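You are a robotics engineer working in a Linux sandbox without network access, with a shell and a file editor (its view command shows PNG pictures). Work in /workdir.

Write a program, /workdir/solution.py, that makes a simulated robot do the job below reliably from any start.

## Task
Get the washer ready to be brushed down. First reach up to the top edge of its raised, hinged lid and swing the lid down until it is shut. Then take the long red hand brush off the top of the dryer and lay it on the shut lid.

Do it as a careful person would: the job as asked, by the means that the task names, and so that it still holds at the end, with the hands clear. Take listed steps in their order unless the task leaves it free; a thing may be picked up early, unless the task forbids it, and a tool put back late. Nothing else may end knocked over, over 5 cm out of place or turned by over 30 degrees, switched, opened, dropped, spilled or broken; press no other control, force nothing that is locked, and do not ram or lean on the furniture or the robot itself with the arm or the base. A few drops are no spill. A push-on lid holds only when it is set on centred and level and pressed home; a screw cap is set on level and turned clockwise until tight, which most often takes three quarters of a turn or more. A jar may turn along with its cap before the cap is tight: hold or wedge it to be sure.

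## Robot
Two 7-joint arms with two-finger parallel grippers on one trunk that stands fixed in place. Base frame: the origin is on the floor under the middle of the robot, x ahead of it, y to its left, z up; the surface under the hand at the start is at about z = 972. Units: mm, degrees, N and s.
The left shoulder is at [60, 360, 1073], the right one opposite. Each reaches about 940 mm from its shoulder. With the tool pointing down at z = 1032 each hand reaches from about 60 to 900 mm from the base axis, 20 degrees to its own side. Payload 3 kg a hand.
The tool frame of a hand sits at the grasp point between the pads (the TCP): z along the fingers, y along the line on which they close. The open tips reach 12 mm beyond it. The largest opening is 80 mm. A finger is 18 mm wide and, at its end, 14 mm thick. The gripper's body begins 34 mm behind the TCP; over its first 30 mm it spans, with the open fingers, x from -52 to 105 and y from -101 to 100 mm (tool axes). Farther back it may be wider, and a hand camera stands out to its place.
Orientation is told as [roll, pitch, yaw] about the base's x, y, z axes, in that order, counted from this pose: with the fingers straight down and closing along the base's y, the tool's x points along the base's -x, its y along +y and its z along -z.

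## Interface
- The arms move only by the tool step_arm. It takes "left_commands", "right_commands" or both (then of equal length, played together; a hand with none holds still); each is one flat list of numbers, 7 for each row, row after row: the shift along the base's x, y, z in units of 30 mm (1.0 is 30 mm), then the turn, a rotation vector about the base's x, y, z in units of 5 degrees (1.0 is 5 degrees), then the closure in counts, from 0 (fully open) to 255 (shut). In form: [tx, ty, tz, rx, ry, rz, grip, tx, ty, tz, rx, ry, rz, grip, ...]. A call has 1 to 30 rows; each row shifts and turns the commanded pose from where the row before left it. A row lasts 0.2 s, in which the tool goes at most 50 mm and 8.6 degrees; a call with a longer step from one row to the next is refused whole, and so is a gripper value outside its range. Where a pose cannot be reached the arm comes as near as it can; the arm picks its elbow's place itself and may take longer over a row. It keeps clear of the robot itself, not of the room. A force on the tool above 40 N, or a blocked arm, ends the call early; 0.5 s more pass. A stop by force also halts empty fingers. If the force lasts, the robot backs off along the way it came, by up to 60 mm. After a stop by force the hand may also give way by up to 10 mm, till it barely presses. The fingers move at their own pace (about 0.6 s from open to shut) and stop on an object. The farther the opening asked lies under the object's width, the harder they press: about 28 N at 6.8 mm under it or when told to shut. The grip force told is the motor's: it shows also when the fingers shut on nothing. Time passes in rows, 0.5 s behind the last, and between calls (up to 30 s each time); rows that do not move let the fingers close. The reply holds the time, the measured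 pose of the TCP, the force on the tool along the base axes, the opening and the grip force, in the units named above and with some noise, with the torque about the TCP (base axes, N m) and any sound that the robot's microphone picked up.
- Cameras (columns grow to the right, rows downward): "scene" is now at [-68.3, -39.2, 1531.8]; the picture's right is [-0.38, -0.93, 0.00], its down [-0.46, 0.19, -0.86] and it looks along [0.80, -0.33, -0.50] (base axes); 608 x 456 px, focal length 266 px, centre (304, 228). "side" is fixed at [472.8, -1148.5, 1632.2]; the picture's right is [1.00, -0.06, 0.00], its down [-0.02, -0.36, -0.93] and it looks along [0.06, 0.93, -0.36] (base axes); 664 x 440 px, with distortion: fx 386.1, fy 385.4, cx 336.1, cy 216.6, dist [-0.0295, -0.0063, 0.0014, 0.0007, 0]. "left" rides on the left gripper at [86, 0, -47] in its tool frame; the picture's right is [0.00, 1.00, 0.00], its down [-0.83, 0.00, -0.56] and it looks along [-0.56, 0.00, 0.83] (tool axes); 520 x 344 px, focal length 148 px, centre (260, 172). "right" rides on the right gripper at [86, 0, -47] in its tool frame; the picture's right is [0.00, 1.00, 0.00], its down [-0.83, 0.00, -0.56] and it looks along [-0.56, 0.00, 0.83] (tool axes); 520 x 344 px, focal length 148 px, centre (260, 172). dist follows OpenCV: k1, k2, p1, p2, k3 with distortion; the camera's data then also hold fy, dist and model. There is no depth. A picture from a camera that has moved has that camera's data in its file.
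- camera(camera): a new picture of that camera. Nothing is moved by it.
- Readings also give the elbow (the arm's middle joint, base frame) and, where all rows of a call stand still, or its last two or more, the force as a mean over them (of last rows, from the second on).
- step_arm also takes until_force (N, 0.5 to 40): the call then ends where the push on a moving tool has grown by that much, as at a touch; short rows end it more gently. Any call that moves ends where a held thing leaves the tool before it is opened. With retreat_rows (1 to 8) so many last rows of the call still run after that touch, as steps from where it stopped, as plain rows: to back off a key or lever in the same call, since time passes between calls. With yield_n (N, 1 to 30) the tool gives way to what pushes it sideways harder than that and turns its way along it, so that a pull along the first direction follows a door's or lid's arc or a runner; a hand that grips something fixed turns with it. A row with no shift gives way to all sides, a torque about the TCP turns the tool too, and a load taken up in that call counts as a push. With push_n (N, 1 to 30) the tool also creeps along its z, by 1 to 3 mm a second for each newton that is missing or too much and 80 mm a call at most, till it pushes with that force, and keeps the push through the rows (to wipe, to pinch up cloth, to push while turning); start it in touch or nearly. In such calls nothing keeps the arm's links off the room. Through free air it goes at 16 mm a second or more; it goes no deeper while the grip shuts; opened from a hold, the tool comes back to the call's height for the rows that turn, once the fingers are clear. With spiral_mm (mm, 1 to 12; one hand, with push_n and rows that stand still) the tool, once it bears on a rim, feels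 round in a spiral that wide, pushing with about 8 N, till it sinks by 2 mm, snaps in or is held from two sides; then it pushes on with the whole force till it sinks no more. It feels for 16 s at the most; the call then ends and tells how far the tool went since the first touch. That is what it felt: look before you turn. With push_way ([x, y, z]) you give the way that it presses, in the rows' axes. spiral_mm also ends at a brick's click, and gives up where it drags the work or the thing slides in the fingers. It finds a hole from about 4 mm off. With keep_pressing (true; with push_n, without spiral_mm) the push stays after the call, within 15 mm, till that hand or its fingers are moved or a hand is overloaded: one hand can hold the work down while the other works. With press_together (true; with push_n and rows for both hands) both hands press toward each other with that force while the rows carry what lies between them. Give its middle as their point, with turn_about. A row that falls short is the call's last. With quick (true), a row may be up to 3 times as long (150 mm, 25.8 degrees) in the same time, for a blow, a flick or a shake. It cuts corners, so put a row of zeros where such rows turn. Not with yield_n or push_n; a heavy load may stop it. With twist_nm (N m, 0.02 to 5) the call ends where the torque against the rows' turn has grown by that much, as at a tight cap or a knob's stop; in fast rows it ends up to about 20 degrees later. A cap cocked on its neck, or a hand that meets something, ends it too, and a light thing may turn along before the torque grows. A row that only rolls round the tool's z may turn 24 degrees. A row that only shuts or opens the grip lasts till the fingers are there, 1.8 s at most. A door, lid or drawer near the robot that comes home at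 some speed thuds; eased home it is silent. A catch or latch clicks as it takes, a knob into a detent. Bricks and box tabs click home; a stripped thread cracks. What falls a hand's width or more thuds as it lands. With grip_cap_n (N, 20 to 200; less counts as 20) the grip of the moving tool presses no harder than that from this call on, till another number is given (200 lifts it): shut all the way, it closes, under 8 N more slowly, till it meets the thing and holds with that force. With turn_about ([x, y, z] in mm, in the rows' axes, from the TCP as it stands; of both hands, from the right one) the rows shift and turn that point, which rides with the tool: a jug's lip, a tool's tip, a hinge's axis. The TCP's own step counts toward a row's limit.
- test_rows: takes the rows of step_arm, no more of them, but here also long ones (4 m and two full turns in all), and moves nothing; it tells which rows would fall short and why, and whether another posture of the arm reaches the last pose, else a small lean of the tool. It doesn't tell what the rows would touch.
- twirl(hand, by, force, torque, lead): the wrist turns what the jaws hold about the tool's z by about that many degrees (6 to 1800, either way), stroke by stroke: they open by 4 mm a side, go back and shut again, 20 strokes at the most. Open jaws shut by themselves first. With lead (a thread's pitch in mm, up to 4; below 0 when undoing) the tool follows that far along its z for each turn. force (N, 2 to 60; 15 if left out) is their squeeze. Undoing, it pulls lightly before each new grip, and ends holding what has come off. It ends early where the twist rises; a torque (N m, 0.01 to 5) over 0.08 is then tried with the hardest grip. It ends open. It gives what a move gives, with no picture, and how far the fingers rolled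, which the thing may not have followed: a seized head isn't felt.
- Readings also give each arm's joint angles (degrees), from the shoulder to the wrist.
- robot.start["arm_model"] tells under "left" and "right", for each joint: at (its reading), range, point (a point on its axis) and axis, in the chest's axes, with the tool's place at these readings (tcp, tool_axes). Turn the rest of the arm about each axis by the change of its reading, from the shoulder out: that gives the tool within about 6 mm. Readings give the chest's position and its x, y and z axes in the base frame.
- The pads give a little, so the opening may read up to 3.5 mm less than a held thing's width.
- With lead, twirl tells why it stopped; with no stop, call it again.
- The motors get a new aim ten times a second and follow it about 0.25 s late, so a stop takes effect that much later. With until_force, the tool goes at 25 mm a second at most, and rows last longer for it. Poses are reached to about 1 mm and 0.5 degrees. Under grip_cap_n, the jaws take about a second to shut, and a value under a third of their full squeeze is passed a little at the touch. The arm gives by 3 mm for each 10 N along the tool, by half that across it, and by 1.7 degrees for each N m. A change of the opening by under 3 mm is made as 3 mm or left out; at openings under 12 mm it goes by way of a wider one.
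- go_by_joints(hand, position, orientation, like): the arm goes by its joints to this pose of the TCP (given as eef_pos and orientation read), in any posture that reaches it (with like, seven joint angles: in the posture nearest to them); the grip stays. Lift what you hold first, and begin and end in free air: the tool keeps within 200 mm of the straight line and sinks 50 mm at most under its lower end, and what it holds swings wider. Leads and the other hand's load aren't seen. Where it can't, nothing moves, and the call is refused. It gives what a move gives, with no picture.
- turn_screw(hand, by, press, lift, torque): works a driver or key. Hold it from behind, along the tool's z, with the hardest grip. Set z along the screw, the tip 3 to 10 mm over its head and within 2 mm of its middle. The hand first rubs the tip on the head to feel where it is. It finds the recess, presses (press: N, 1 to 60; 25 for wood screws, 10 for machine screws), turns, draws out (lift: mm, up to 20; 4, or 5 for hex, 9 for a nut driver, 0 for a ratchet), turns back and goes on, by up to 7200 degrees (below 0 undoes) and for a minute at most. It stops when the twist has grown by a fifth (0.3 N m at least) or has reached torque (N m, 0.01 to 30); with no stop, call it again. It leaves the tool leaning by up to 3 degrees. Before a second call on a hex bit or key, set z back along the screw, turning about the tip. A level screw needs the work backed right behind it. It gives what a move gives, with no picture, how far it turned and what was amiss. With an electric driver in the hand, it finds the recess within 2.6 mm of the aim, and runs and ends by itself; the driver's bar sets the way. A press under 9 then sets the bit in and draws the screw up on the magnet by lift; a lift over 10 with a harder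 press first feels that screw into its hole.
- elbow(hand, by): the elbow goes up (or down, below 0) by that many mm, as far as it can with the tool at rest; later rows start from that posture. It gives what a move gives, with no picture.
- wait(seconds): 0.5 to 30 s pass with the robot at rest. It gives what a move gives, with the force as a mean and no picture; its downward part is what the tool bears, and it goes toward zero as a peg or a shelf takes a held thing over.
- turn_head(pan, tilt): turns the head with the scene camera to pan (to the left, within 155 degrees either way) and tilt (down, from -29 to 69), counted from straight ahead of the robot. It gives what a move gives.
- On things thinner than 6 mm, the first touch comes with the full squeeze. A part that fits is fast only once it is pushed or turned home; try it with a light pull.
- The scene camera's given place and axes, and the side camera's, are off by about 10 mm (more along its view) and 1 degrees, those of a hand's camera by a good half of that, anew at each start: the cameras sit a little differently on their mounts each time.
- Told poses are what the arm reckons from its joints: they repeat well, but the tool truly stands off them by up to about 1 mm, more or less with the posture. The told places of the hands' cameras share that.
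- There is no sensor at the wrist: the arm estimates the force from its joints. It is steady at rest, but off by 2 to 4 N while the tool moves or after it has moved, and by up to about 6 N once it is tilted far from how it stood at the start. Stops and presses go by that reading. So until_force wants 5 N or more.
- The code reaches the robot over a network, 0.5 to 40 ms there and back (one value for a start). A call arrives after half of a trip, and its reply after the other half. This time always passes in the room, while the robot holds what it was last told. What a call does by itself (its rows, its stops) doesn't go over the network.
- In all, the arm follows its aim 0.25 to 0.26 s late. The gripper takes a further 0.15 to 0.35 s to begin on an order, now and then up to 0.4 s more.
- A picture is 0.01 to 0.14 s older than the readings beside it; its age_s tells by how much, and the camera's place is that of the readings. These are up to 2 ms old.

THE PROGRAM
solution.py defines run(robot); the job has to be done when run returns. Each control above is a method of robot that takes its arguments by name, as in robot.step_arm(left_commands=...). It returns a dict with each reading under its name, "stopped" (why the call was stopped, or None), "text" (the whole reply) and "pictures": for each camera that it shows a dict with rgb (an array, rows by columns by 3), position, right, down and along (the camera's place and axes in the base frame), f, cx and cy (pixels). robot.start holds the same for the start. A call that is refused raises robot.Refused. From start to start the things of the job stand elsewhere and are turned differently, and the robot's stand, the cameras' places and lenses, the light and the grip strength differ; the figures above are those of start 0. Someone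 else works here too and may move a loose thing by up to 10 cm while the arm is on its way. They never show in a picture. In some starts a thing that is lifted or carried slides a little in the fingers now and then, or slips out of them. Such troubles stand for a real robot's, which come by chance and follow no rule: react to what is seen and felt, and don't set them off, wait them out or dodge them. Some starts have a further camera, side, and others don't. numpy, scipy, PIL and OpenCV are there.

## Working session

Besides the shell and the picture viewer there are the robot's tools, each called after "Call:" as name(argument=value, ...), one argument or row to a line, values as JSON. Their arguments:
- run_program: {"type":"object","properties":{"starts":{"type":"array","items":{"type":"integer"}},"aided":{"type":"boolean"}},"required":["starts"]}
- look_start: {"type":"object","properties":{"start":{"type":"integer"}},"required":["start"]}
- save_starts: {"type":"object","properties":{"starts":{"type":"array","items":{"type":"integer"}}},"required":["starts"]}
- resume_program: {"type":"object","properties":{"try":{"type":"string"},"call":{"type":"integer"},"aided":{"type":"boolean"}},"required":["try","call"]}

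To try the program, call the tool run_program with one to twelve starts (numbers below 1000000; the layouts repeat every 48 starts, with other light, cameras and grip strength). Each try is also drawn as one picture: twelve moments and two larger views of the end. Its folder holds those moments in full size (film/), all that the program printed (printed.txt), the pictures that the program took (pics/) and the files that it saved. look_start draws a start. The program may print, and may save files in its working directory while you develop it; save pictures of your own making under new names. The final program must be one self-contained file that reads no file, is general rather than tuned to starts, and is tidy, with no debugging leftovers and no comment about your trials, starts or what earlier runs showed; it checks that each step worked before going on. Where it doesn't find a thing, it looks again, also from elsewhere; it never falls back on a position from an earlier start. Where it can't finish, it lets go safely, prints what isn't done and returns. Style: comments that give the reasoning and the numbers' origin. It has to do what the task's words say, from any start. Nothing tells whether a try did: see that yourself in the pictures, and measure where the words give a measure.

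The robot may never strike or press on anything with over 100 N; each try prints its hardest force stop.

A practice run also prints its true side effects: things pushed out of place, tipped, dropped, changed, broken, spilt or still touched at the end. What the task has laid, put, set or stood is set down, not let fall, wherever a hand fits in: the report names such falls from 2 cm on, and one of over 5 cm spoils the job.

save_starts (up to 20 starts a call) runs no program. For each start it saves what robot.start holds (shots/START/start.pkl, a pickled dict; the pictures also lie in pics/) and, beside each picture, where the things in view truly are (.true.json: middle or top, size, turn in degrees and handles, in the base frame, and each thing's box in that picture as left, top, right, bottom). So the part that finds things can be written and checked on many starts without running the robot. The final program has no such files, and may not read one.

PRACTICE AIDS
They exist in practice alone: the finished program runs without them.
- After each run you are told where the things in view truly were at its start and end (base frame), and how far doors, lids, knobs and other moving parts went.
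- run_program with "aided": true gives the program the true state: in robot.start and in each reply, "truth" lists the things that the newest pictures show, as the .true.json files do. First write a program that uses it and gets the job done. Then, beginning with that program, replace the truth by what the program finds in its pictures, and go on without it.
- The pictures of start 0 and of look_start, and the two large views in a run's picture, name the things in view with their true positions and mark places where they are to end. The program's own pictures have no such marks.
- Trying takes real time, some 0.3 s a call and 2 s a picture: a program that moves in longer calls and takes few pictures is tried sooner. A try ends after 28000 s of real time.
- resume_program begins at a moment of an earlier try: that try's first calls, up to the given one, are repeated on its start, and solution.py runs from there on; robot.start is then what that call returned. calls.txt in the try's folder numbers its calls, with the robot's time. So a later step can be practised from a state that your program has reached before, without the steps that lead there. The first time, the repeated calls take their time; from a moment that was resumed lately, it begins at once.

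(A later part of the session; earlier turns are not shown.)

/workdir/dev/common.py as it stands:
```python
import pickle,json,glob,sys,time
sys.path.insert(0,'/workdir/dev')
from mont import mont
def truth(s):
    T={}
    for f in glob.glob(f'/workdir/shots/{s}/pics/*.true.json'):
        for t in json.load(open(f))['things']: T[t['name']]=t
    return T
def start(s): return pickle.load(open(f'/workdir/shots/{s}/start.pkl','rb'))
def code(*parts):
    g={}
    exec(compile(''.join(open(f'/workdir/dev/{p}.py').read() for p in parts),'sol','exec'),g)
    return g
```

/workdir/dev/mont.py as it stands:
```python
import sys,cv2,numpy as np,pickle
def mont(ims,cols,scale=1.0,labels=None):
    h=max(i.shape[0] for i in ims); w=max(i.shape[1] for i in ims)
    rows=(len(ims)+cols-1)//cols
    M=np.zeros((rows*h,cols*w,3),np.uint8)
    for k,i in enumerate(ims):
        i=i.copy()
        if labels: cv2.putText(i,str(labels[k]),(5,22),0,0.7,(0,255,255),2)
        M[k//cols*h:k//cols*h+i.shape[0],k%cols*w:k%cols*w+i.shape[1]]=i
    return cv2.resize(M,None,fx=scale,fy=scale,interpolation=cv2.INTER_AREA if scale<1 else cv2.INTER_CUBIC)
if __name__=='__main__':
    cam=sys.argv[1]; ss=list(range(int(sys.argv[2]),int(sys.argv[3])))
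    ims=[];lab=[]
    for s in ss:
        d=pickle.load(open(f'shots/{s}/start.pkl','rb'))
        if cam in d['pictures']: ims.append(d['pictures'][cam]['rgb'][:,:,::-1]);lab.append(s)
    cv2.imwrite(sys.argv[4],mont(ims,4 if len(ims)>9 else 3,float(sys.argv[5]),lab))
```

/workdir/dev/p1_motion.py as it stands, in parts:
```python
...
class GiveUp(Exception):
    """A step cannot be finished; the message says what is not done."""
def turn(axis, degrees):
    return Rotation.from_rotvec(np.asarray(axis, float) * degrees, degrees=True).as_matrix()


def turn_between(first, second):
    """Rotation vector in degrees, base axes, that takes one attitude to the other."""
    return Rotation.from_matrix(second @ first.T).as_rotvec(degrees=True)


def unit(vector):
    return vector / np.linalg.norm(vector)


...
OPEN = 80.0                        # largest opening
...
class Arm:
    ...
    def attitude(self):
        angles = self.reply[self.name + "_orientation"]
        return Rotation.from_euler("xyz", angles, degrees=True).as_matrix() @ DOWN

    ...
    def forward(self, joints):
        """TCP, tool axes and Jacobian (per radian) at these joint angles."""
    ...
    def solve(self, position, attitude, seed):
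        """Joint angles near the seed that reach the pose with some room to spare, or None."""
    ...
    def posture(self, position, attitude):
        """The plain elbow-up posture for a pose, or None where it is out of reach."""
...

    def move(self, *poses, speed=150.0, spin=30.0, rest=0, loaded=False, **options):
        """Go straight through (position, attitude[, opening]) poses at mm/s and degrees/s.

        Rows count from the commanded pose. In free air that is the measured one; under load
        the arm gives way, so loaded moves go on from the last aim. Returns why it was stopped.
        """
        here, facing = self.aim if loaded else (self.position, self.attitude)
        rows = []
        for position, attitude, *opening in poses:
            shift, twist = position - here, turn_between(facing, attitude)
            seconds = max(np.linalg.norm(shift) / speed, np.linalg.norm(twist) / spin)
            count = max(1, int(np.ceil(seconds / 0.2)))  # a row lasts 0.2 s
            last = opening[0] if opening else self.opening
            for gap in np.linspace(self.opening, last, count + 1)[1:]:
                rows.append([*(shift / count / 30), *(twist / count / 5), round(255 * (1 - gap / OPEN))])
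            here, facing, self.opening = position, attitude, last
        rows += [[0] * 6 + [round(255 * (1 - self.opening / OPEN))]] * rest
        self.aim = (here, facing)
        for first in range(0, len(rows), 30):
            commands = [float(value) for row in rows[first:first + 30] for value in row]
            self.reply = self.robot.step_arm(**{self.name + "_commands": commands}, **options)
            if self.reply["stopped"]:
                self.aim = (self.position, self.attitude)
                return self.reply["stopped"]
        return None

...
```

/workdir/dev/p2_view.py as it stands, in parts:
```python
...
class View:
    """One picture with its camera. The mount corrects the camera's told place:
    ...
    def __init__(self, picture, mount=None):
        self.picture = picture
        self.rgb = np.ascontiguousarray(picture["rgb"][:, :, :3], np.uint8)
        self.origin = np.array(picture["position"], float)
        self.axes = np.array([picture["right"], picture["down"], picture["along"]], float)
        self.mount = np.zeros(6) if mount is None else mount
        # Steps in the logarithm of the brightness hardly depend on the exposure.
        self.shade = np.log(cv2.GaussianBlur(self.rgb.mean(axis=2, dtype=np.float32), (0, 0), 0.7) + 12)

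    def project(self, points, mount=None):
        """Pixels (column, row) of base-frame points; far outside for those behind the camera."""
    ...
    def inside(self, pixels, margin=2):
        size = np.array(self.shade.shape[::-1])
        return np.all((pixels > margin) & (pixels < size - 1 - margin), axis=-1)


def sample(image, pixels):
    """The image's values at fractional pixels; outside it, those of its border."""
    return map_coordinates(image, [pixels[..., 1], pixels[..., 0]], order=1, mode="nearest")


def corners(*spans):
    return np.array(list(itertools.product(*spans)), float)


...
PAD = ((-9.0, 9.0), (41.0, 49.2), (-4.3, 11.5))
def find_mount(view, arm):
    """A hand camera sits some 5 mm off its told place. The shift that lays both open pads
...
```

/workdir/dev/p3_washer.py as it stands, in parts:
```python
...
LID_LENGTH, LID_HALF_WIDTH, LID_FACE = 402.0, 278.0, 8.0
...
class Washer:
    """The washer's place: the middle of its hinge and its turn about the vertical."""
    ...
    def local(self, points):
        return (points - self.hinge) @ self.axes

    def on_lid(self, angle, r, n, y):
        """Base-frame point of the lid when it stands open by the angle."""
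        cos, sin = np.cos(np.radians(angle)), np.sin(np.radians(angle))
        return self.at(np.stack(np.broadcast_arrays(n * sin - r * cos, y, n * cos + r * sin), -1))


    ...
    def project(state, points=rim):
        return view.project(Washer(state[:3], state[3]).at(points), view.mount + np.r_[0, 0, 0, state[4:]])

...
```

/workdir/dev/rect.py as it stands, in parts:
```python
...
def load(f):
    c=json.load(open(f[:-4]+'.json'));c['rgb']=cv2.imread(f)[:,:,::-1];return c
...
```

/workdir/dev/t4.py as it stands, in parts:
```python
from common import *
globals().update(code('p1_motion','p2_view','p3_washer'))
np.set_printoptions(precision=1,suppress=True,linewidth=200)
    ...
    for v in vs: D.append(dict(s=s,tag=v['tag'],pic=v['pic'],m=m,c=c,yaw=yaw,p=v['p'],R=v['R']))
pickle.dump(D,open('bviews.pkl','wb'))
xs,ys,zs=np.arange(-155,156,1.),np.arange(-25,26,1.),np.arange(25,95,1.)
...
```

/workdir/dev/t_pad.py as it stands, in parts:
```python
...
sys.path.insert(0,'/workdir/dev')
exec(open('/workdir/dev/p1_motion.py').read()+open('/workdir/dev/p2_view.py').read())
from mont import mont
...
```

```bash
cd /workdir && cat > dev/t5.py <<'EOF'
from common import *
globals().update(code('p1_motion','p2_view','p3_washer'))
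class A:
    def __init__(s,p,R): s.position=np.array(p);s.attitude=R
d=pickle.load(open(f'/workdir/runs/010_start4/data.pkl','rb'));c=np.array([575,-257,972.]);Bz=turn(Z,87)
vs={v['tag']+v['cam']:v for v in d['views']}
m=np.median([find_mount(View(v['pic']),A(v['p'],v['R']))[0] for v in d['views'][:6]],0);print(m)
ims=[]
for t in('s2','s3','s4'):
    V=View(vs[t+'right']['pic'],m);k=4
    a,b=np.meshgrid(np.arange(-160,160,1/k),np.arange(95,-10,-1/k))
    q=V.project(c+np.stack([a,0*a,b],-1)@Bz.T).astype(np.float32)
    im=cv2.remap(np.ascontiguousarray(V.rgb[:,:,::-1]),q[...,0],q[...,1],cv2.INTER_CUBIC);o=im.copy()
    for x in range(-160,160,20): cv2.line(o,((x+160)*k,0),((x+160)*k,999),(0,255,0));cv2.putText(im,str(x),((x+160)*k+2,12),0,.4,(255,0,0))
    for z in range(0,95,10): cv2.line(o,(0,(95-z)*k),(9999,(95-z)*k),(0,255,0));cv2.putText(im,str(z),(2,(95-z)*k-2),0,.4,(255,0,0))
    ims.append(cv2.addWeighted(im,.75,o,.25,0));print(V.origin-c)
cv2.imwrite('m1.png',np.vstack(ims))
cv2.imwrite('m2.png',mont([vs[t+'right']['pic']['rgb'][:,:,::-1] for t in('hover','low','at','shut','up','end')],3,1))
D=pickle.load(open('bviews.pkl','rb'))[:20]
for v in d['views'][:8]: D.append(dict(s=104,tag=v['tag'],pic=v['pic'],m=m,c=c,yaw=87,p=v['p'],R=v['R']))
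pickle.dump(D,open('bviews.pkl','wb'))
EOF
cd dev; python3 t5.py
```

```text
[ 0.4  -4.   -2.56  0.    0.    0.  ]
[-186.8   -0.2   71.3]
[-166.7   70.7   66.9]
[-167.3  -70.8   65.4]
```

View /workdir/dev/m1.png

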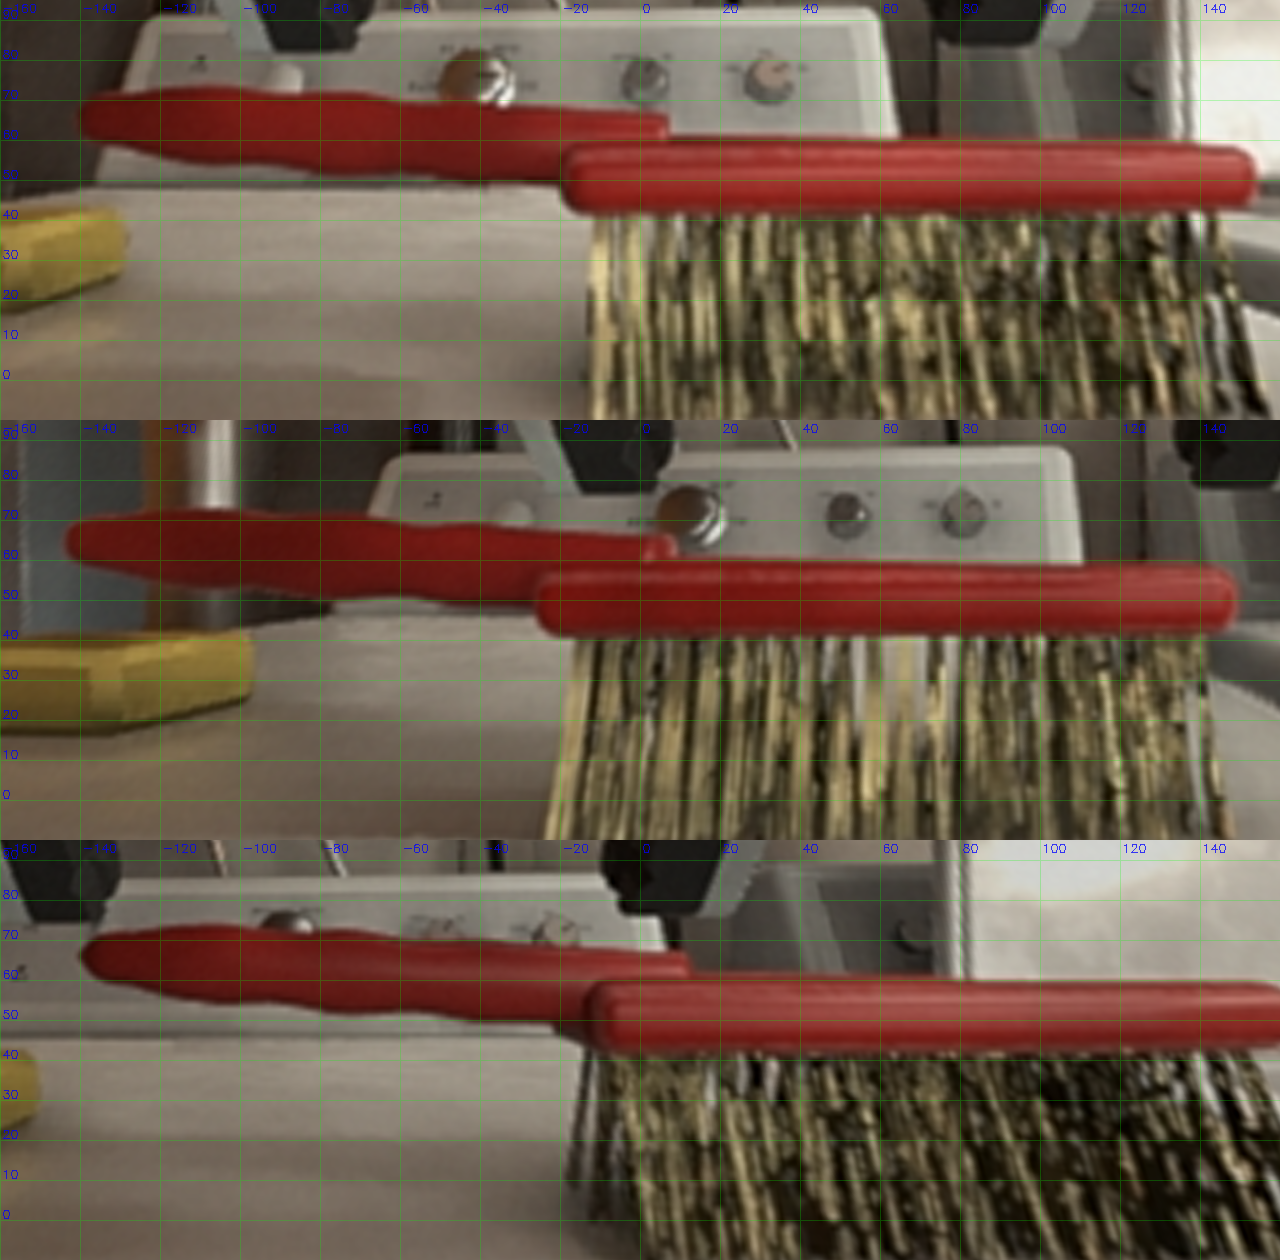

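View /workdir/dev/m2.png

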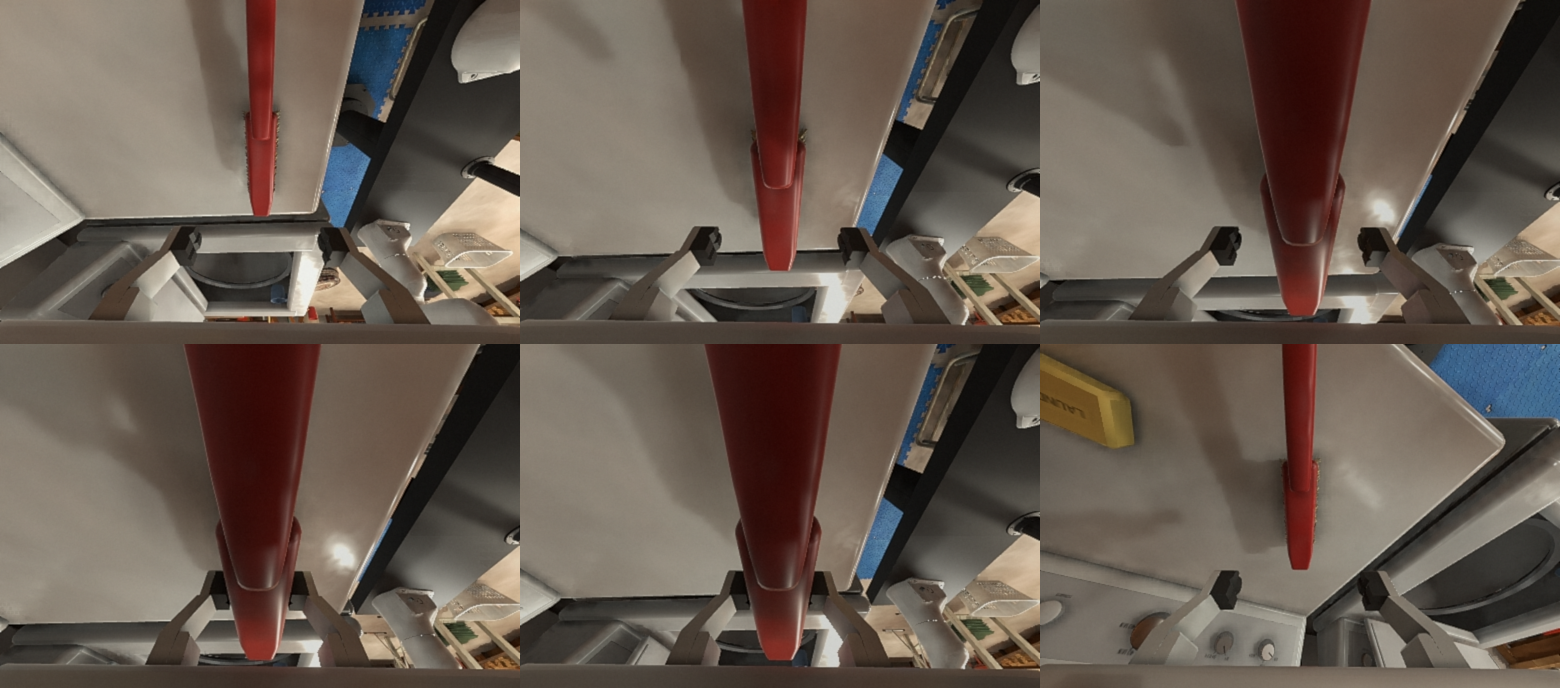

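```bash
cd /workdir && ls runs/007_start0 runs/010_start4; cat runs/007_start0/solution.py 2>/dev/null | tail -60; cat runs/007_start0/printed.txt | cut -c1-220 | head -40
```

```text
runs/007_start0:
calls.txt
film
film.png
pics
printed.txt
solution.py

runs/010_start4:
calls.txt
data.pkl
film
film.png
pics
printed.txt
solution.py
    def pose(s,h): return np.array(s.last[h+'_eef_pos']),rot(s.last[h+'_orientation'])
    def show(s,h,tag=''):
        L=s.last
        ex=[l for l in L['text'].split('\n') if not l.startswith(('left','right','chest','head','clock'))]
        print(tag,L['clock'],L[h+'_eef_pos'],L[h+'_orientation'],'F',L[h+'_contact_force'],'w',L[h+'_grip_width'],L[h+'_gripper_force'],'q',np.round(L[h+'_joint angles']),L['stopped'],ex)
    def path(s,h,poses,g=None,step=45,turn=8,tag='',hold=0,**kw):
        if g is not None: s.g[h]=g
        p0,Ra=s.pose(h); rows=[]
        for p,R in poses:
            d=np.array(p)-p0; w=Ro.from_matrix(R@Ra.T).as_rotvec(degrees=True)
            n=int(max(1,np.ceil(np.linalg.norm(d)/step),np.ceil(np.linalg.norm(w)/turn)))
            rows+=[list(d/n/30)+list(w/n/5)+[s.g[h]]]*n
            p0,Ra=np.array(p,float),R
        rows+=[[0]*6+[s.g[h]]]*hold
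        for i in range(0,len(rows),30):
            s.last=s.r.step_arm(**{h+'_commands':[float(x) for r in rows[i:i+30] for x in r]},**kw)
            if s.last['stopped']: break
        s.show(h,tag)
    def go(s,h,p,R,**kw): s.path(h,[(p,R)],**kw)
    def cam(s,c):
        r=s.r.camera(camera=c); s.upd(r); return r['pictures'][c]
    def lid(s,c='scene'):
        s.cam(c); a=s.T['washer lid']['now']; print('   lid',a); return a
def run(robot):
    b=B(robot); b.cam('scene'); H=np.array(b.T['washer lid']['pivot']); h='left'
    y=float(np.clip(360-H[1]-200,-85,85)) if H[1]<330 else 85
    def pt(a,r,n):
        a=np.radians(a); return H+np.array([-np.cos(a)*r+np.sin(a)*n,y,np.sin(a)*r+np.cos(a)*n])
    def Rt(th): return rot([0,th-90,0])@Rz(90)
    def hook(a,th,s=22,press=0):
        R=Rt(th); return pt(a,416-press,-2)+(s-12)*R[:,2]-40*R[:,1],R
    def carry(a,th,s=24,op=80):
        R=Rt(th);ph=np.radians(a-th)
        if ph>0: low=-(6+s*np.sin(ph))/np.cos(ph)
        else: low=min(0,-14*np.sin(ph)-6*np.cos(ph))
        return pt(a,416,-2)+(s-12)*R[:,2]+(low+op/2)*R[:,1],R
    p,R=hook(92,30)
    b.go(h,p+[-150,0,25],R,g=0)
    b.cam('left');b.cam('side')
    b.go(h,p+[0,0,20],R,step=20)
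    b.cam('left');b.lid('side')
    b.go(h,p+[0,0,-15],R,until_force=8,step=3,tag='down')
    print('contact',b.pose(h)[0]-p)
    b.cam('left');b.lid('side')
    for a in (89,86,82):
        b.go(h,*hook(a,30,press=3),step=8,hold=2,tag=str(a));b.lid('side')
    for a,th in ((78,33),(72,45),(66,55),(60,60)):
        b.go(h,*carry(a,th),step=12,turn=3,hold=2,tag=str(a));b.lid('left')
    for op in (60,40,25):
        b.go(h,*carry(60,60,op=op),g=int(255*(1-op/80)),step=4,tag='op')
    b.go(h,*carry(60,60,op=16),g=255,hold=3,tag='shut');b.lid('left');b.cam('side')
    for op in (25,40,60,80):
        b.go(h,*carry(60,60,op=op),g=int(255*(1-op/80)),step=4,tag='op')
    for a in (50,40,30,20,12,6,3.2):
        b.go(h,*carry(a,57),step=12,turn=3,hold=2,tag=str(a));b.lid('side')
    b.cam('left')
    for k in range(6):
        p,R=b.pose(h);b.go(h,p+[-4,0,0],R,step=2,hold=1,tag='out');b.lid('side')
    b.cam('left')
    p,R=b.pose(h);b.go(h,p+[-10,0,80],R);b.lid('side')
 3.4 [639.1, 134.7, 1385.5] [60.3, 0.2, -89.8] F [3.0, 0.5, -3.5] w 79.9 0.2 q [ 13. -13.   9. 109. -37.  31. -44.] None []
 5.6 [789.3, 134.3, 1380.2] [59.7, 0.1, -90.2] F [2.5, 0.5, -0.8] w 79.9 0.1 q [ 12.  14.   8.  79. -34.  33. -52.] None []
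   lid 92.0
down 7.9 [788.6, 134.9, 1364.3] [60.1, -0.4, -90.4] F [2.5, -0.9, -1.0] w 79.9 0.0 q [ 12.  13.   8.  82. -35.  30. -50.] stopped in row 9 (left hand): the force on the tool changed by as much as was asked; the commanded
contact [-0.6 -0.1  4.1]
   lid 91.8
89 9.5 [766.7, 135.2, 1364.5] [60.6, 0.1, -89.5] F [3.4, -1.3, 8.5] w 79.9 0.3 q [ 12.   9.   7.  88. -38.  30. -47.] None []
   lid 88.7
86 11.1 [747.7, 134.8, 1349.1] [59.2, 0.0, -90.0] F [1.2, 0.2, -2.5] w 79.9 0.1 q [ 12.   6.   7.  93. -38.  28. -46.] None []
   lid 85.1
82 12.8 [716.4, 135.0, 1354.0] [59.9, -0.2, -90.1] F [-0.3, -0.3, -1.6] w 79.9 0.1 q [ 12.   0.   8. 100. -39.  27. -44.] None []
   lid 77.6
78 14.6 [713.4, 134.8, 1389.8] [57.0, 0.2, -90.1] F [1.0, -0.2, -2.1] w 79.9 0.1 q [ 13.   0.   8.  93. -32.  35. -52.] None []
   lid 77.8
72 16.5 [681.1, 134.6, 1385.3] [45.4, 0.0, -90.2] F [-0.1, -0.9, 0.1] w 79.9 0.1 q [ 14.  -2.   9.  91. -21.  50. -59.] None []
   lid 71.9
66 18.3 [647.5, 135.3, 1369.2] [35.0, 0.0, -90.0] F [-0.2, -1.8, -4.2] w 79.9 0.0 q [ 14.  -3.  10.  90. -15.  61. -62.] None []
   lid 65.8
60 20.0 [614.8, 135.3, 1350.1] [29.9, 0.2, -89.9] F [-1.6, 0.2, -4.5] w 79.9 0.3 q [ 15.  -7.  10.  95. -12.  65. -63.] None []
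   lid 60.0
op 21.2 [605.2, 134.7, 1345.4] [29.8, -0.3, -90.0] F [-2.1, 1.1, -3.6] w 60.4 1.7 q [ 15.  -9.  10.  98. -12.  64. -62.] None []
op 22.3 [596.1, 134.5, 1340.3] [30.1, 0.2, -90.1] F [0.2, -1.4, -1.9] w 41.2 1.9 q [ 15. -10.  10. 100. -12.  63. -62.] None []
op 23.7 [589.9, 134.7, 1336.9] [30.1, 0.2, -89.7] F [-3.7, -0.5, -1.3] w 25.7 2.0 q [ 15. -12.  10. 102. -12.  63. -61.] None []
shut 25.0 [585.6, 135.1, 1333.7] [30.0, -0.2, -90.0] F [-2.4, -0.7, -1.4] w 14.9 28.1 q [ 15. -12.  10. 103. -12.  62. -62.] None []
   lid 59.9
op 26.0 [589.3, 135.1, 1336.1] [30.0, -0.2, -90.1] F [-1.5, -0.4, -4.9] w 25.7 2.3 q [ 15. -12.  10. 102. -12.  62. -62.] None []
op 27.1 [596.7, 135.2, 1340.4] [29.9, -0.3, -90.1] F [-4.6, 0.7, -1.5] w 40.6 2.3 q [ 15. -10.  10. 100. -12.  63. -62.] None []
op 28.3 [605.4, 135.0, 1344.1] [30.0, 0.2, -90.1] F [-4.8, -0.9, -2.3] w 61.4 2.4 q [ 15.  -9.  10.  98. -12.  64. -62.] None []
op 29.4 [613.9, 135.4, 1349.0] [29.9, 0.2, -90.0] F [-3.4, 0.1, -3.7] w 79.9 0.1 q [ 15.  -7.  10.  95. -12.  65. -63.] None []
50 31.5 [556.0, 134.9, 1310.0] [33.0, 0.1, -89.9] F [-1.6, 0.6, -5.1] w 79.9 0.4 q [ 16. -19.  11. 114. -13.  55. -58.] None []
   lid 49.9
40 33.7 [507.1, 134.7, 1260.6] [33.0, 0.1, -89.9] F [-0.3, 0.2, -4.5] w 79.9 0.1 q [ 17. -27.  12. 128. -13.  50. -55.] None []
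   lid 39.9
30 35.8 [466.5, 135.3, 1201.8] [33.0, 0.0, -89.9] F [-2.4, -1.6, -5.4] w 79.9 0.0 q [ 18. -33.  13. 141. -14.  44. -51.] None []
   lid 29.7
20 38.2 [436.7, 135.6, 1135.6] [33.0, 0.1, -89.9] F [-3.4, 2.0, -5.8] w 79.9 0.1 q [ 18. -36.  16. 152. -15.  36. -47.] None []
   lid 19.3
12 40.1 [421.8, 135.3, 1080.1] [33.5, -0.4, -90.3] F [1.5, -1.3, -8.9] w 79.9 0.0 q [ 17. -35.  18. 160. -17.  27. -42.] None []
   lid 11.2
6 41.9 [414.3, 134.7, 1036.7] [33.1, 0.0, -89.8] F [2.4, -2.1, -8.9] w 79.9 0.0 q [ 13. -32.  23. 163. -20.  20. -36.] None []
```

```bash
cd /workdir && python3 - <<'EOF'
import re
s=open('dev/p1_motion.py').read()
old=s[s.index("    def move(self"):]
new='''    def follows(self, poses, joints):
        """Whether the arm can go straight through the poses from these joint angles."""
        here, facing, _ = self.forward(joints)
        for position, attitude, *_ in poses:
            twist = turn_between(facing, attitude)
            count = 1 + int(max(np.linalg.norm(position - here) / 100, np.linalg.norm(twist) / 30))
            for share in np.arange(1, count + 1) / count:
                joints = self.solve(here + share * (position - here), turn(twist, share) @ facing, joints)
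                if joints is None:
                    return False
            here, facing = position, attitude
        return True

    def within_reach(self, position, attitude):
        """The position, drawn level toward the shoulder as far as is needed to reach it."""
        inward = unit((self.shoulder - position) * [1, 1, 0])
        for distance in range(0, 400, 15):
            if self.posture(position + distance * inward, attitude) is not None:
                return position + distance * inward
        raise GiveUp(f"the {self.name} arm does not get near {np.round(position)}")

    def move(self, *poses, speed=150.0, spin=30.0, rest=0, **options):
        """Go straight through (position, attitude[, opening]) poses at mm/s and degrees/s.

        Rows count from the commanded pose, which differs from the measured one under load,
        so they are reckoned from the last aim. Returns why the move was stopped, or None.
        """
        here, facing = self.aim
        rows = []
        for position, attitude, *opening in poses:
            shift, twist = position - here, turn_between(facing, attitude)
            seconds = max(np.linalg.norm(shift) / speed, np.linalg.norm(twist) / spin)
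            count = max(1, int(np.ceil(seconds / 0.2)))  # a row lasts 0.2 s
            last = opening[0] if opening else self.opening
            for gap in np.linspace(self.opening, last, count + 1)[1:]:
                rows.append([*(shift / count / 30), *(twist / count / 5), round(255 * (1 - gap / OPEN))])
            here, facing, self.opening = position, attitude, last
        rows += [[0] * 6 + [round(255 * (1 - self.opening / OPEN))]] * rest
        self.aim = (here, facing)
        for first in range(0, len(rows), 30):
            commands = [float(value) for row in rows[first:first + 30] for value in row]
            self.reply = self.robot.step_arm(**{self.name + "_commands": commands}, **options)
            if self.reply["stopped"]:
                self.aim = (self.position, self.attitude)
                return self.reply["stopped"]
        return None

    def shift(self, offset, **options):
        return self.move((self.aim[0] + offset, self.aim[1]), **options)

    def set_opening(self, opening):
        """Work the fingers with the tool at rest; the row lasts until they are there."""
        self.move((*self.aim, opening), rest=1)
'''
s=s.replace(old,new)
open('dev/p1_motion.py','w').write(s)
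s=open('dev/p3_washer.py').read()
s=s.replace('''    def on_lid(self''','''    def lid_margin(self, points):
        """How far inside the shut lid's outline the points lie; below 0 they are off it."""
        x, y, _ = np.moveaxis(self.local(points), -1, 0)
        return np.min([-x, LID_LENGTH + x, LID_HALF_WIDTH - np.abs(y)], axis=0)

    def surface(self, points):
        """Height of what lies under the points once the lid is shut."""
        return np.where(self.lid_margin(points) > 0, self.lid_top, self.top)

    def on_lid(self''')
open('dev/p3_washer.py','w').write(s)
EOF
cat > dev/p4_brush.py <<'EOF'


# ------------------------------------------------------------------------------ the brush

def loft(*sections):
    """Corners of a convex body from (x, half width, bottom, top) cross sections."""
    angles = np.radians(np.arange(22.5, 360, 45))
    ring = np.stack([0 * angles, np.cos(angles), np.sin(angles)], -1) / np.cos(angles[0])
    return np.vstack([[x, 0, (low + high) / 2] + ring * [0, half, (high - low) / 2]
                      for x, half, low, high in sections])


# The red head and handle of the brush as it stands on its bristles, measured from pictures at
# close range; x runs from the middle of its length toward the head.
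RED_PARTS = (loft((-15, 14, 44, 60), (-8, 16.5, 44, 60), (90, 16.5, 44, 60), (139, 11.5, 44, 60)),
             loft((-140, 4, 61, 69), (-112, 8.5, 55, 73), (8, 10.5, 49, 66)))
BRUSH_HALF_LENGTH = 142.0
BLOCK_X = (-12.0, 135.0)  # head and bristles make a block over this span, 36 wide and 62 high
# For each roll that the brush can rest in: the block's width and height.
RESTS = {0: (36.0, 62.0), 90: (62.0, 36.0), -90: (62.0, 36.0), 180: (36.0, 68.0)}


class Brush:
    """The brush at rest on one of the tops; the yaw is the way that its head points."""

    def __init__(self, washer, x, y, yaw, roll):
        self.yaw, self.roll, self.axes = yaw, roll, turn(Z, yaw)
        self.width, self.height = RESTS[roll]
        self.foot = np.array([x, y, 0.0])
        self.foot[2] = washer.surface(self.at(np.linspace(*BLOCK_X, 5)[:, None] * X)).mean()

    def at(self, local):
        return self.foot + np.asarray(local, float) @ self.axes.T

    def red_parts(self):
        rolled = turn(X, self.roll)
        return [self.at((part - RESTS[0][1] / 2 * Z) @ rolled.T + self.height / 2 * Z) for part in RED_PARTS]

    def outline(self):
        return self.at(corners((-BRUSH_HALF_LENGTH, BRUSH_HALF_LENGTH), (-self.width / 2, self.width / 2), [0]))


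def redness(view):
    """0 to 1 for each pixel. Wood and the orange rack are told from red by their green."""
    red, green, blue = np.moveaxis(view.rgb.astype(np.float32), -1, 0)
    strength = np.clip(((red - green) / (red + 10) - 0.2) / 0.35, 0, 1)
    return strength * (green - blue < 0.2 * red) * view.clear


def overlap(view, red, brush):
    """Shared over joint area of the red pixels near the brush and the brush's own picture."""
    parts = [view.project(part) for part in brush.red_parts()]
    left, top = np.maximum(np.vstack(parts).min(axis=0) - 20, 0).astype(int)
    right, bottom = np.maximum(np.vstack(parts).max(axis=0) + 20, 0).astype(int)
    seen, clear = red[top:bottom, left:right], view.clear[top:bottom, left:right]
    if seen.size == 0:
        return 0.0
    drawn = np.zeros((3 * seen.shape[0], 3 * seen.shape[1]), np.float32)  # three times as fine
    for part in parts:
        ahead = part[part[:, 0] > -9999]
        if len(ahead) > 2:
            cv2.fillConvexPoly(drawn, cv2.convexHull(np.int32(3 * (ahead - [left, top]) + 1.5)), 1)
    drawn = cv2.resize(drawn, seen.shape[::-1], interpolation=cv2.INTER_AREA) * clear
    return np.minimum(drawn, seen).sum() / (np.maximum(drawn, seen).sum() + 10)


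def fit_brush(view, red, washer, guess, rounds=120):
    """Shift and turn the guess until it covers the red best. Returns (brush, overlap)."""
    def moved(change):
        x, y, _ = guess.at([change[0], change[1], 0])
        return Brush(washer, x, y, guess.yaw + change[2], guess.roll)

    simplex = np.vstack([np.zeros(3), np.diag([12.0, 5.0, 3.0])])
    fit = minimize(lambda change: -overlap(view, red, moved(change)), np.zeros(3), method="Nelder-Mead",
                   options={"initial_simplex": simplex, "maxfev": rounds, "xatol": 0.2, "fatol": 0.002})
    return moved(fit.x), -fit.fun


def search_brush(view, washer):
    """Look for the brush on both tops, in each way that it can rest. Returns (brush, overlap)."""
    red, cell = redness(view), 4.0
    # The dryer stands to the washer's right; with some overhang the two tops span this much.
    xs, ys = np.arange(-640, 130, cell), np.arange(-1200, LID_HALF_WIDTH + 60, cell)
    grid = washer.at(corners(xs, ys, [0]))
    fits = []
    for roll in RESTS:
        middle = Brush(washer, 0, 0, 0, roll).red_parts()[0].mean(axis=0) - washer.top * Z
        grid[:, 2] = washer.surface(grid) + middle[2]
        pixels = view.project(grid)
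        flat = (view.inside(pixels, 0) & (sample(red, pixels) > 0.5)).reshape(len(xs), len(ys))
        _, labels = cv2.connectedComponents(np.uint8(flat))
        areas = np.bincount(labels.ravel())[1:] * cell ** 2
        for label in np.argsort(-areas)[:2]:
            if areas[label] < 1200:  # a sixth of the red that shows from above
                continue
            points = grid[labels.ravel() == label + 1, :2]
            centre = points.mean(axis=0)
            axis = np.linalg.svd(points - centre, full_matrices=False)[2][0]
            along = (points - centre) @ axis
            # Either end may be cut off or hidden, and either may be the head.
            for shift, sign in itertools.product(
                    (along.min() + BRUSH_HALF_LENGTH, along.max() - BRUSH_HALF_LENGTH), (1, -1)):
                yaw = np.degrees(np.arctan2(sign * axis[1], sign * axis[0]))
                x, y = centre + shift * axis - (turn(Z, yaw) @ (middle[1] * Y))[:2]
                fits.append(fit_brush(view, red, washer, Brush(washer, x, y, yaw, roll), rounds=25))
    fits = [fit_brush(view, red, washer, guess) for guess, _ in sorted(fits, key=lambda fit: -fit[1])[:4]]
    return max(fits, key=lambda fit: fit[1], default=(None, 0.0))
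EOF
python3 - <<'EOF'
s=open('/workdir/dev/p2_view.py').read()
s=s.replace('''(0, 0), 0.7) + 12)
''','''(0, 0), 0.7) + 12)
        self.clear = np.ones(self.shade.shape, np.uint8)  # 0 where the hand itself is in the way
''')
s+='''

def mask_hand(view, arm):
    """Mark the open fingers and the gripper's body, which hide what is behind them."""
    finger = np.vstack([corners(*PAD), corners((-12, 12), (45, 85), [-34])])
    for body in (finger, finger * [1, -1, 1], corners((-32, 22), (-101, 101), (-34, -45))):
        pixels = view.project(arm.position + body @ arm.attitude.T)
        cv2.fillConvexPoly(view.clear, cv2.convexHull(np.int32(pixels)), 0)
'''
open('/workdir/dev/p2_view.py','w').write(s)
EOF
cat > dev/t6.py <<'EOF'
from common import *
globals().update(code('p1_motion','p2_view','p3_washer','p4_brush'))
np.set_printoptions(precision=1,suppress=True,linewidth=200)
class A:
    def __init__(s,p,R): s.position=np.array(p);s.attitude=R
D=pickle.load(open('bviews.pkl','rb'));ims=[]
for e in D:
    W=Washer(truth(e['s']%100)['washer lid']['pivot'],0)
    V=View(e['pic'],e['m']);mask_hand(V,A(e['p'],e['R']));t=time.time();b,o=search_brush(V,W)
    print(e['s'],e['tag'],((b.foot-e['c'])@turn(Z,e['yaw'])),round((b.yaw-e['yaw']+180)%360-180,1),b.roll,round(o,2),round(time.time()-t,2))
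    im=V.rgb[:,:,::-1].copy();im[V.clear==0]//=2;im[redness(V)>.5]=(255,0,255)
    for p in b.red_parts(): cv2.polylines(im,[cv2.convexHull(np.int32(V.project(p)+.5))],True,(0,255,0))
    ims.append(im)
cv2.imwrite('m1.png',mont([ims[i] for i in(0,1,5,9,12,13,19,25,27)],3,1))
EOF
cd dev; python3 t6.py
```

```text
0 b0 [-5.4  2.4  0. ] 1.3 0 0.9 0.26
0 b90 [-1.9 -1.1  0. ] 0.8 0 0.92 0.36
0 b-80 [0.  5.1 0. ] 1.1 0 0.9 0.25
0 balong [-9.4  0.5  0. ] 1.6 0 0.88 0.26
4 b0 [2.3 0.3 0. ] -0.2 0 0.88 0.22
4 b90 [0.6 2.3 0. ] 0.2 0 0.85 0.29
4 b-80 [-0.1  0.4  0. ] 0.6 0 0.92 0.27
4 balong [-5.9  1.3  0. ] 0.3 0 0.87 0.36
5 b0 [-2.1  3.3  0. ] -0.0 0 0.89 0.26
5 b90 [-5.4  0.3  0. ] -0.5 0 0.88 0.38
5 b-80 [2.2 1.8 0. ] -0.8 0 0.88 0.39
5 balong [-8.1  1.5  0. ] 0.2 0 0.88 0.27
9 b0 [-4.6  0.1  0. ] 0.1 0 0.9 0.22
9 b90 [-2.6 -2.2  0. ] -0.3 0 0.88 0.23
9 b-80 [-3.3  1.1  0. ] 0.3 0 0.91 0.23
9 balong [-18.5   0.1   0. ] 0.1 0 0.88 0.25
14 b0 [-4.4 -0.3  0. ] -1.4 0 0.92 0.26
14 b90 [-2.1 -2.4  0. ] -1.2 0 0.92 0.36
14 b-80 [-1.6  0.7  0. ] -0.9 0 0.89 0.27
14 balong [-7.4  0.4  0. ] -1.0 0 0.9 0.26
104 s0 [0.4 1.3 0. ] 0.8 0 0.86 0.23
104 s1 [-0.3  3.1  0. ] 2.0 0 0.9 0.24
104 s2 [-1.8  3.2  0. ] 2.5 0 0.91 0.24
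104 s3 [-75.4 -90.8   0. ] -16.7 0 0.54 0.25
104 s4 [-69.4 -95.4   0. ] -68.2 0 0.6 0.21
104 hover [-1.3  1.9  0. ] -0.2 0 0.9 0.33
104 low [-4.7  0.9  0. ] 0.1 0 0.88 0.32
104 at [67.7  1.1  0. ] -180.0 0 0.83 0.4
```

View /workdir/dev/m1.png

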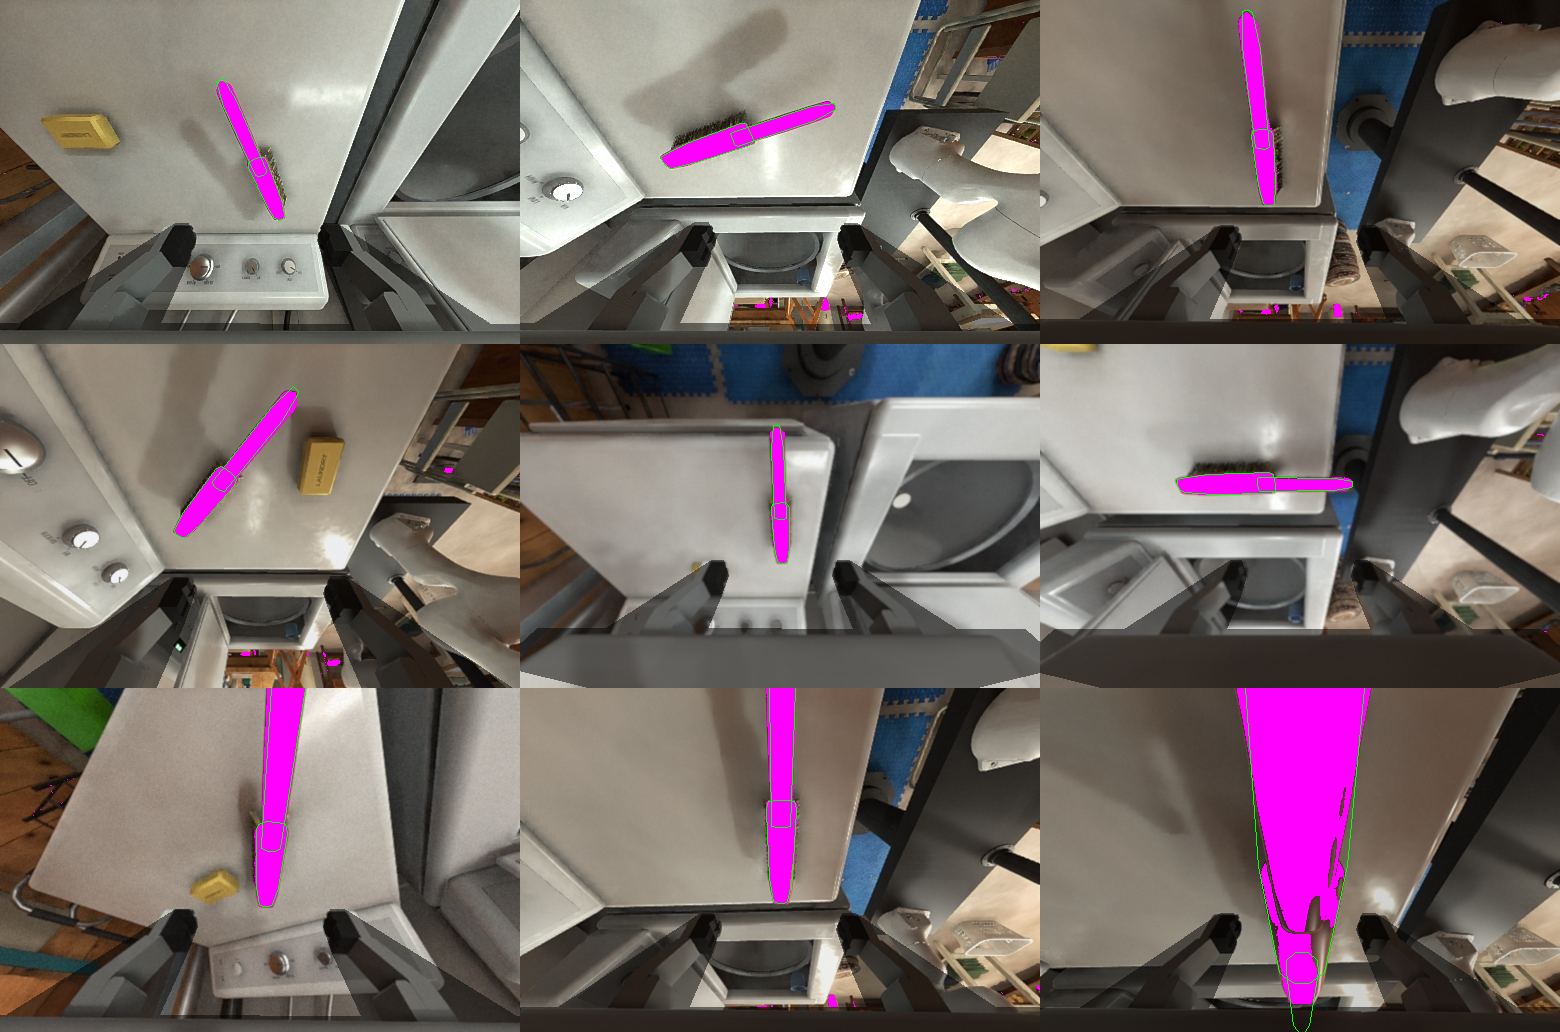

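```bash
cd /workdir/dev && cat > t7.py <<'EOF'
from common import *
g=code('p1_motion','p2_view','p3_washer','p4_brush');globals().update(g)
np.set_printoptions(precision=1,suppress=True,linewidth=200)
class A:
    def __init__(s,p,R): s.position=np.array(p);s.attitude=R
D=pickle.load(open('bviews.pkl','rb'))
for e in D:
    e['W']=Washer(truth(e['s']%100)['washer lid']['pivot'],0)
    e['V']=View(e['pic'],e['m']);mask_hand(e['V'],A(e['p'],e['R']));e['red']=redness(e['V'])
    e['b']=Brush(e['W'],*e['c'][:2],e['yaw'],0)
def setm(p):
    g['RED_PARTS']=(loft((p[0],p[1],p[2],p[3]),(p[4],p[5],p[2],p[3]),(p[6],p[5],p[2],p[3]),(p[7],p[8],p[2],p[3])),
                    loft((-141,p[9],61,69),(p[10],p[11],p[12],p[13]),(8,p[14],p[15],p[16])))
p=np.array([-15,14,44,60,-8,16.5,90,139,11.5,4,-112,8.5,55,73,10.5,49,66.])
def lat(e):
    best=max(((overlap(e['V'],e['red'],Brush(e['W'],*(e['c']+turn(Z,e['yaw'])@[0,dy,0])[:2],e['yaw']+da,0)),dy,da) for dy in np.arange(-3,3.1,.5) for da in np.arange(-1.5,1.6,.25)))
    e['b']=Brush(e['W'],*(e['c']+turn(Z,e['yaw'])@[0,best[1],0])[:2],e['yaw']+best[2],0)
def f(p):
    setm(p);return -np.mean([overlap(e['V'],e['red'],e['b']) for e in D])
for it in range(2):
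    setm(p)
    for e in D: lat(e)
    cur=f(p)
    for step in (2,1,.5):
        imp=True
        while imp:
            imp=False
            for i in range(len(p)):
                for sg in(1,-1):
                    q=p.copy();q[i]+=sg*step*(4 if i in(4,6,10) else 1);v=f(q)
                    if v<cur-1e-4: cur,p,imp=v,q,True
    print(cur,p)
EOF
python3 t7.py
```

```text
-0.905541 [ -18.    16.    43.    60.   -12.    17.   102.   138.5   12.5    8.  -104.    10.5   54.    73.    10.5   49.    66. ]
-0.9187228 [ -18.    16.    43.    60.   -12.    17.   102.   138.5   12.5    8.  -104.    10.5   54.    73.    11.    48.    66. ]
```

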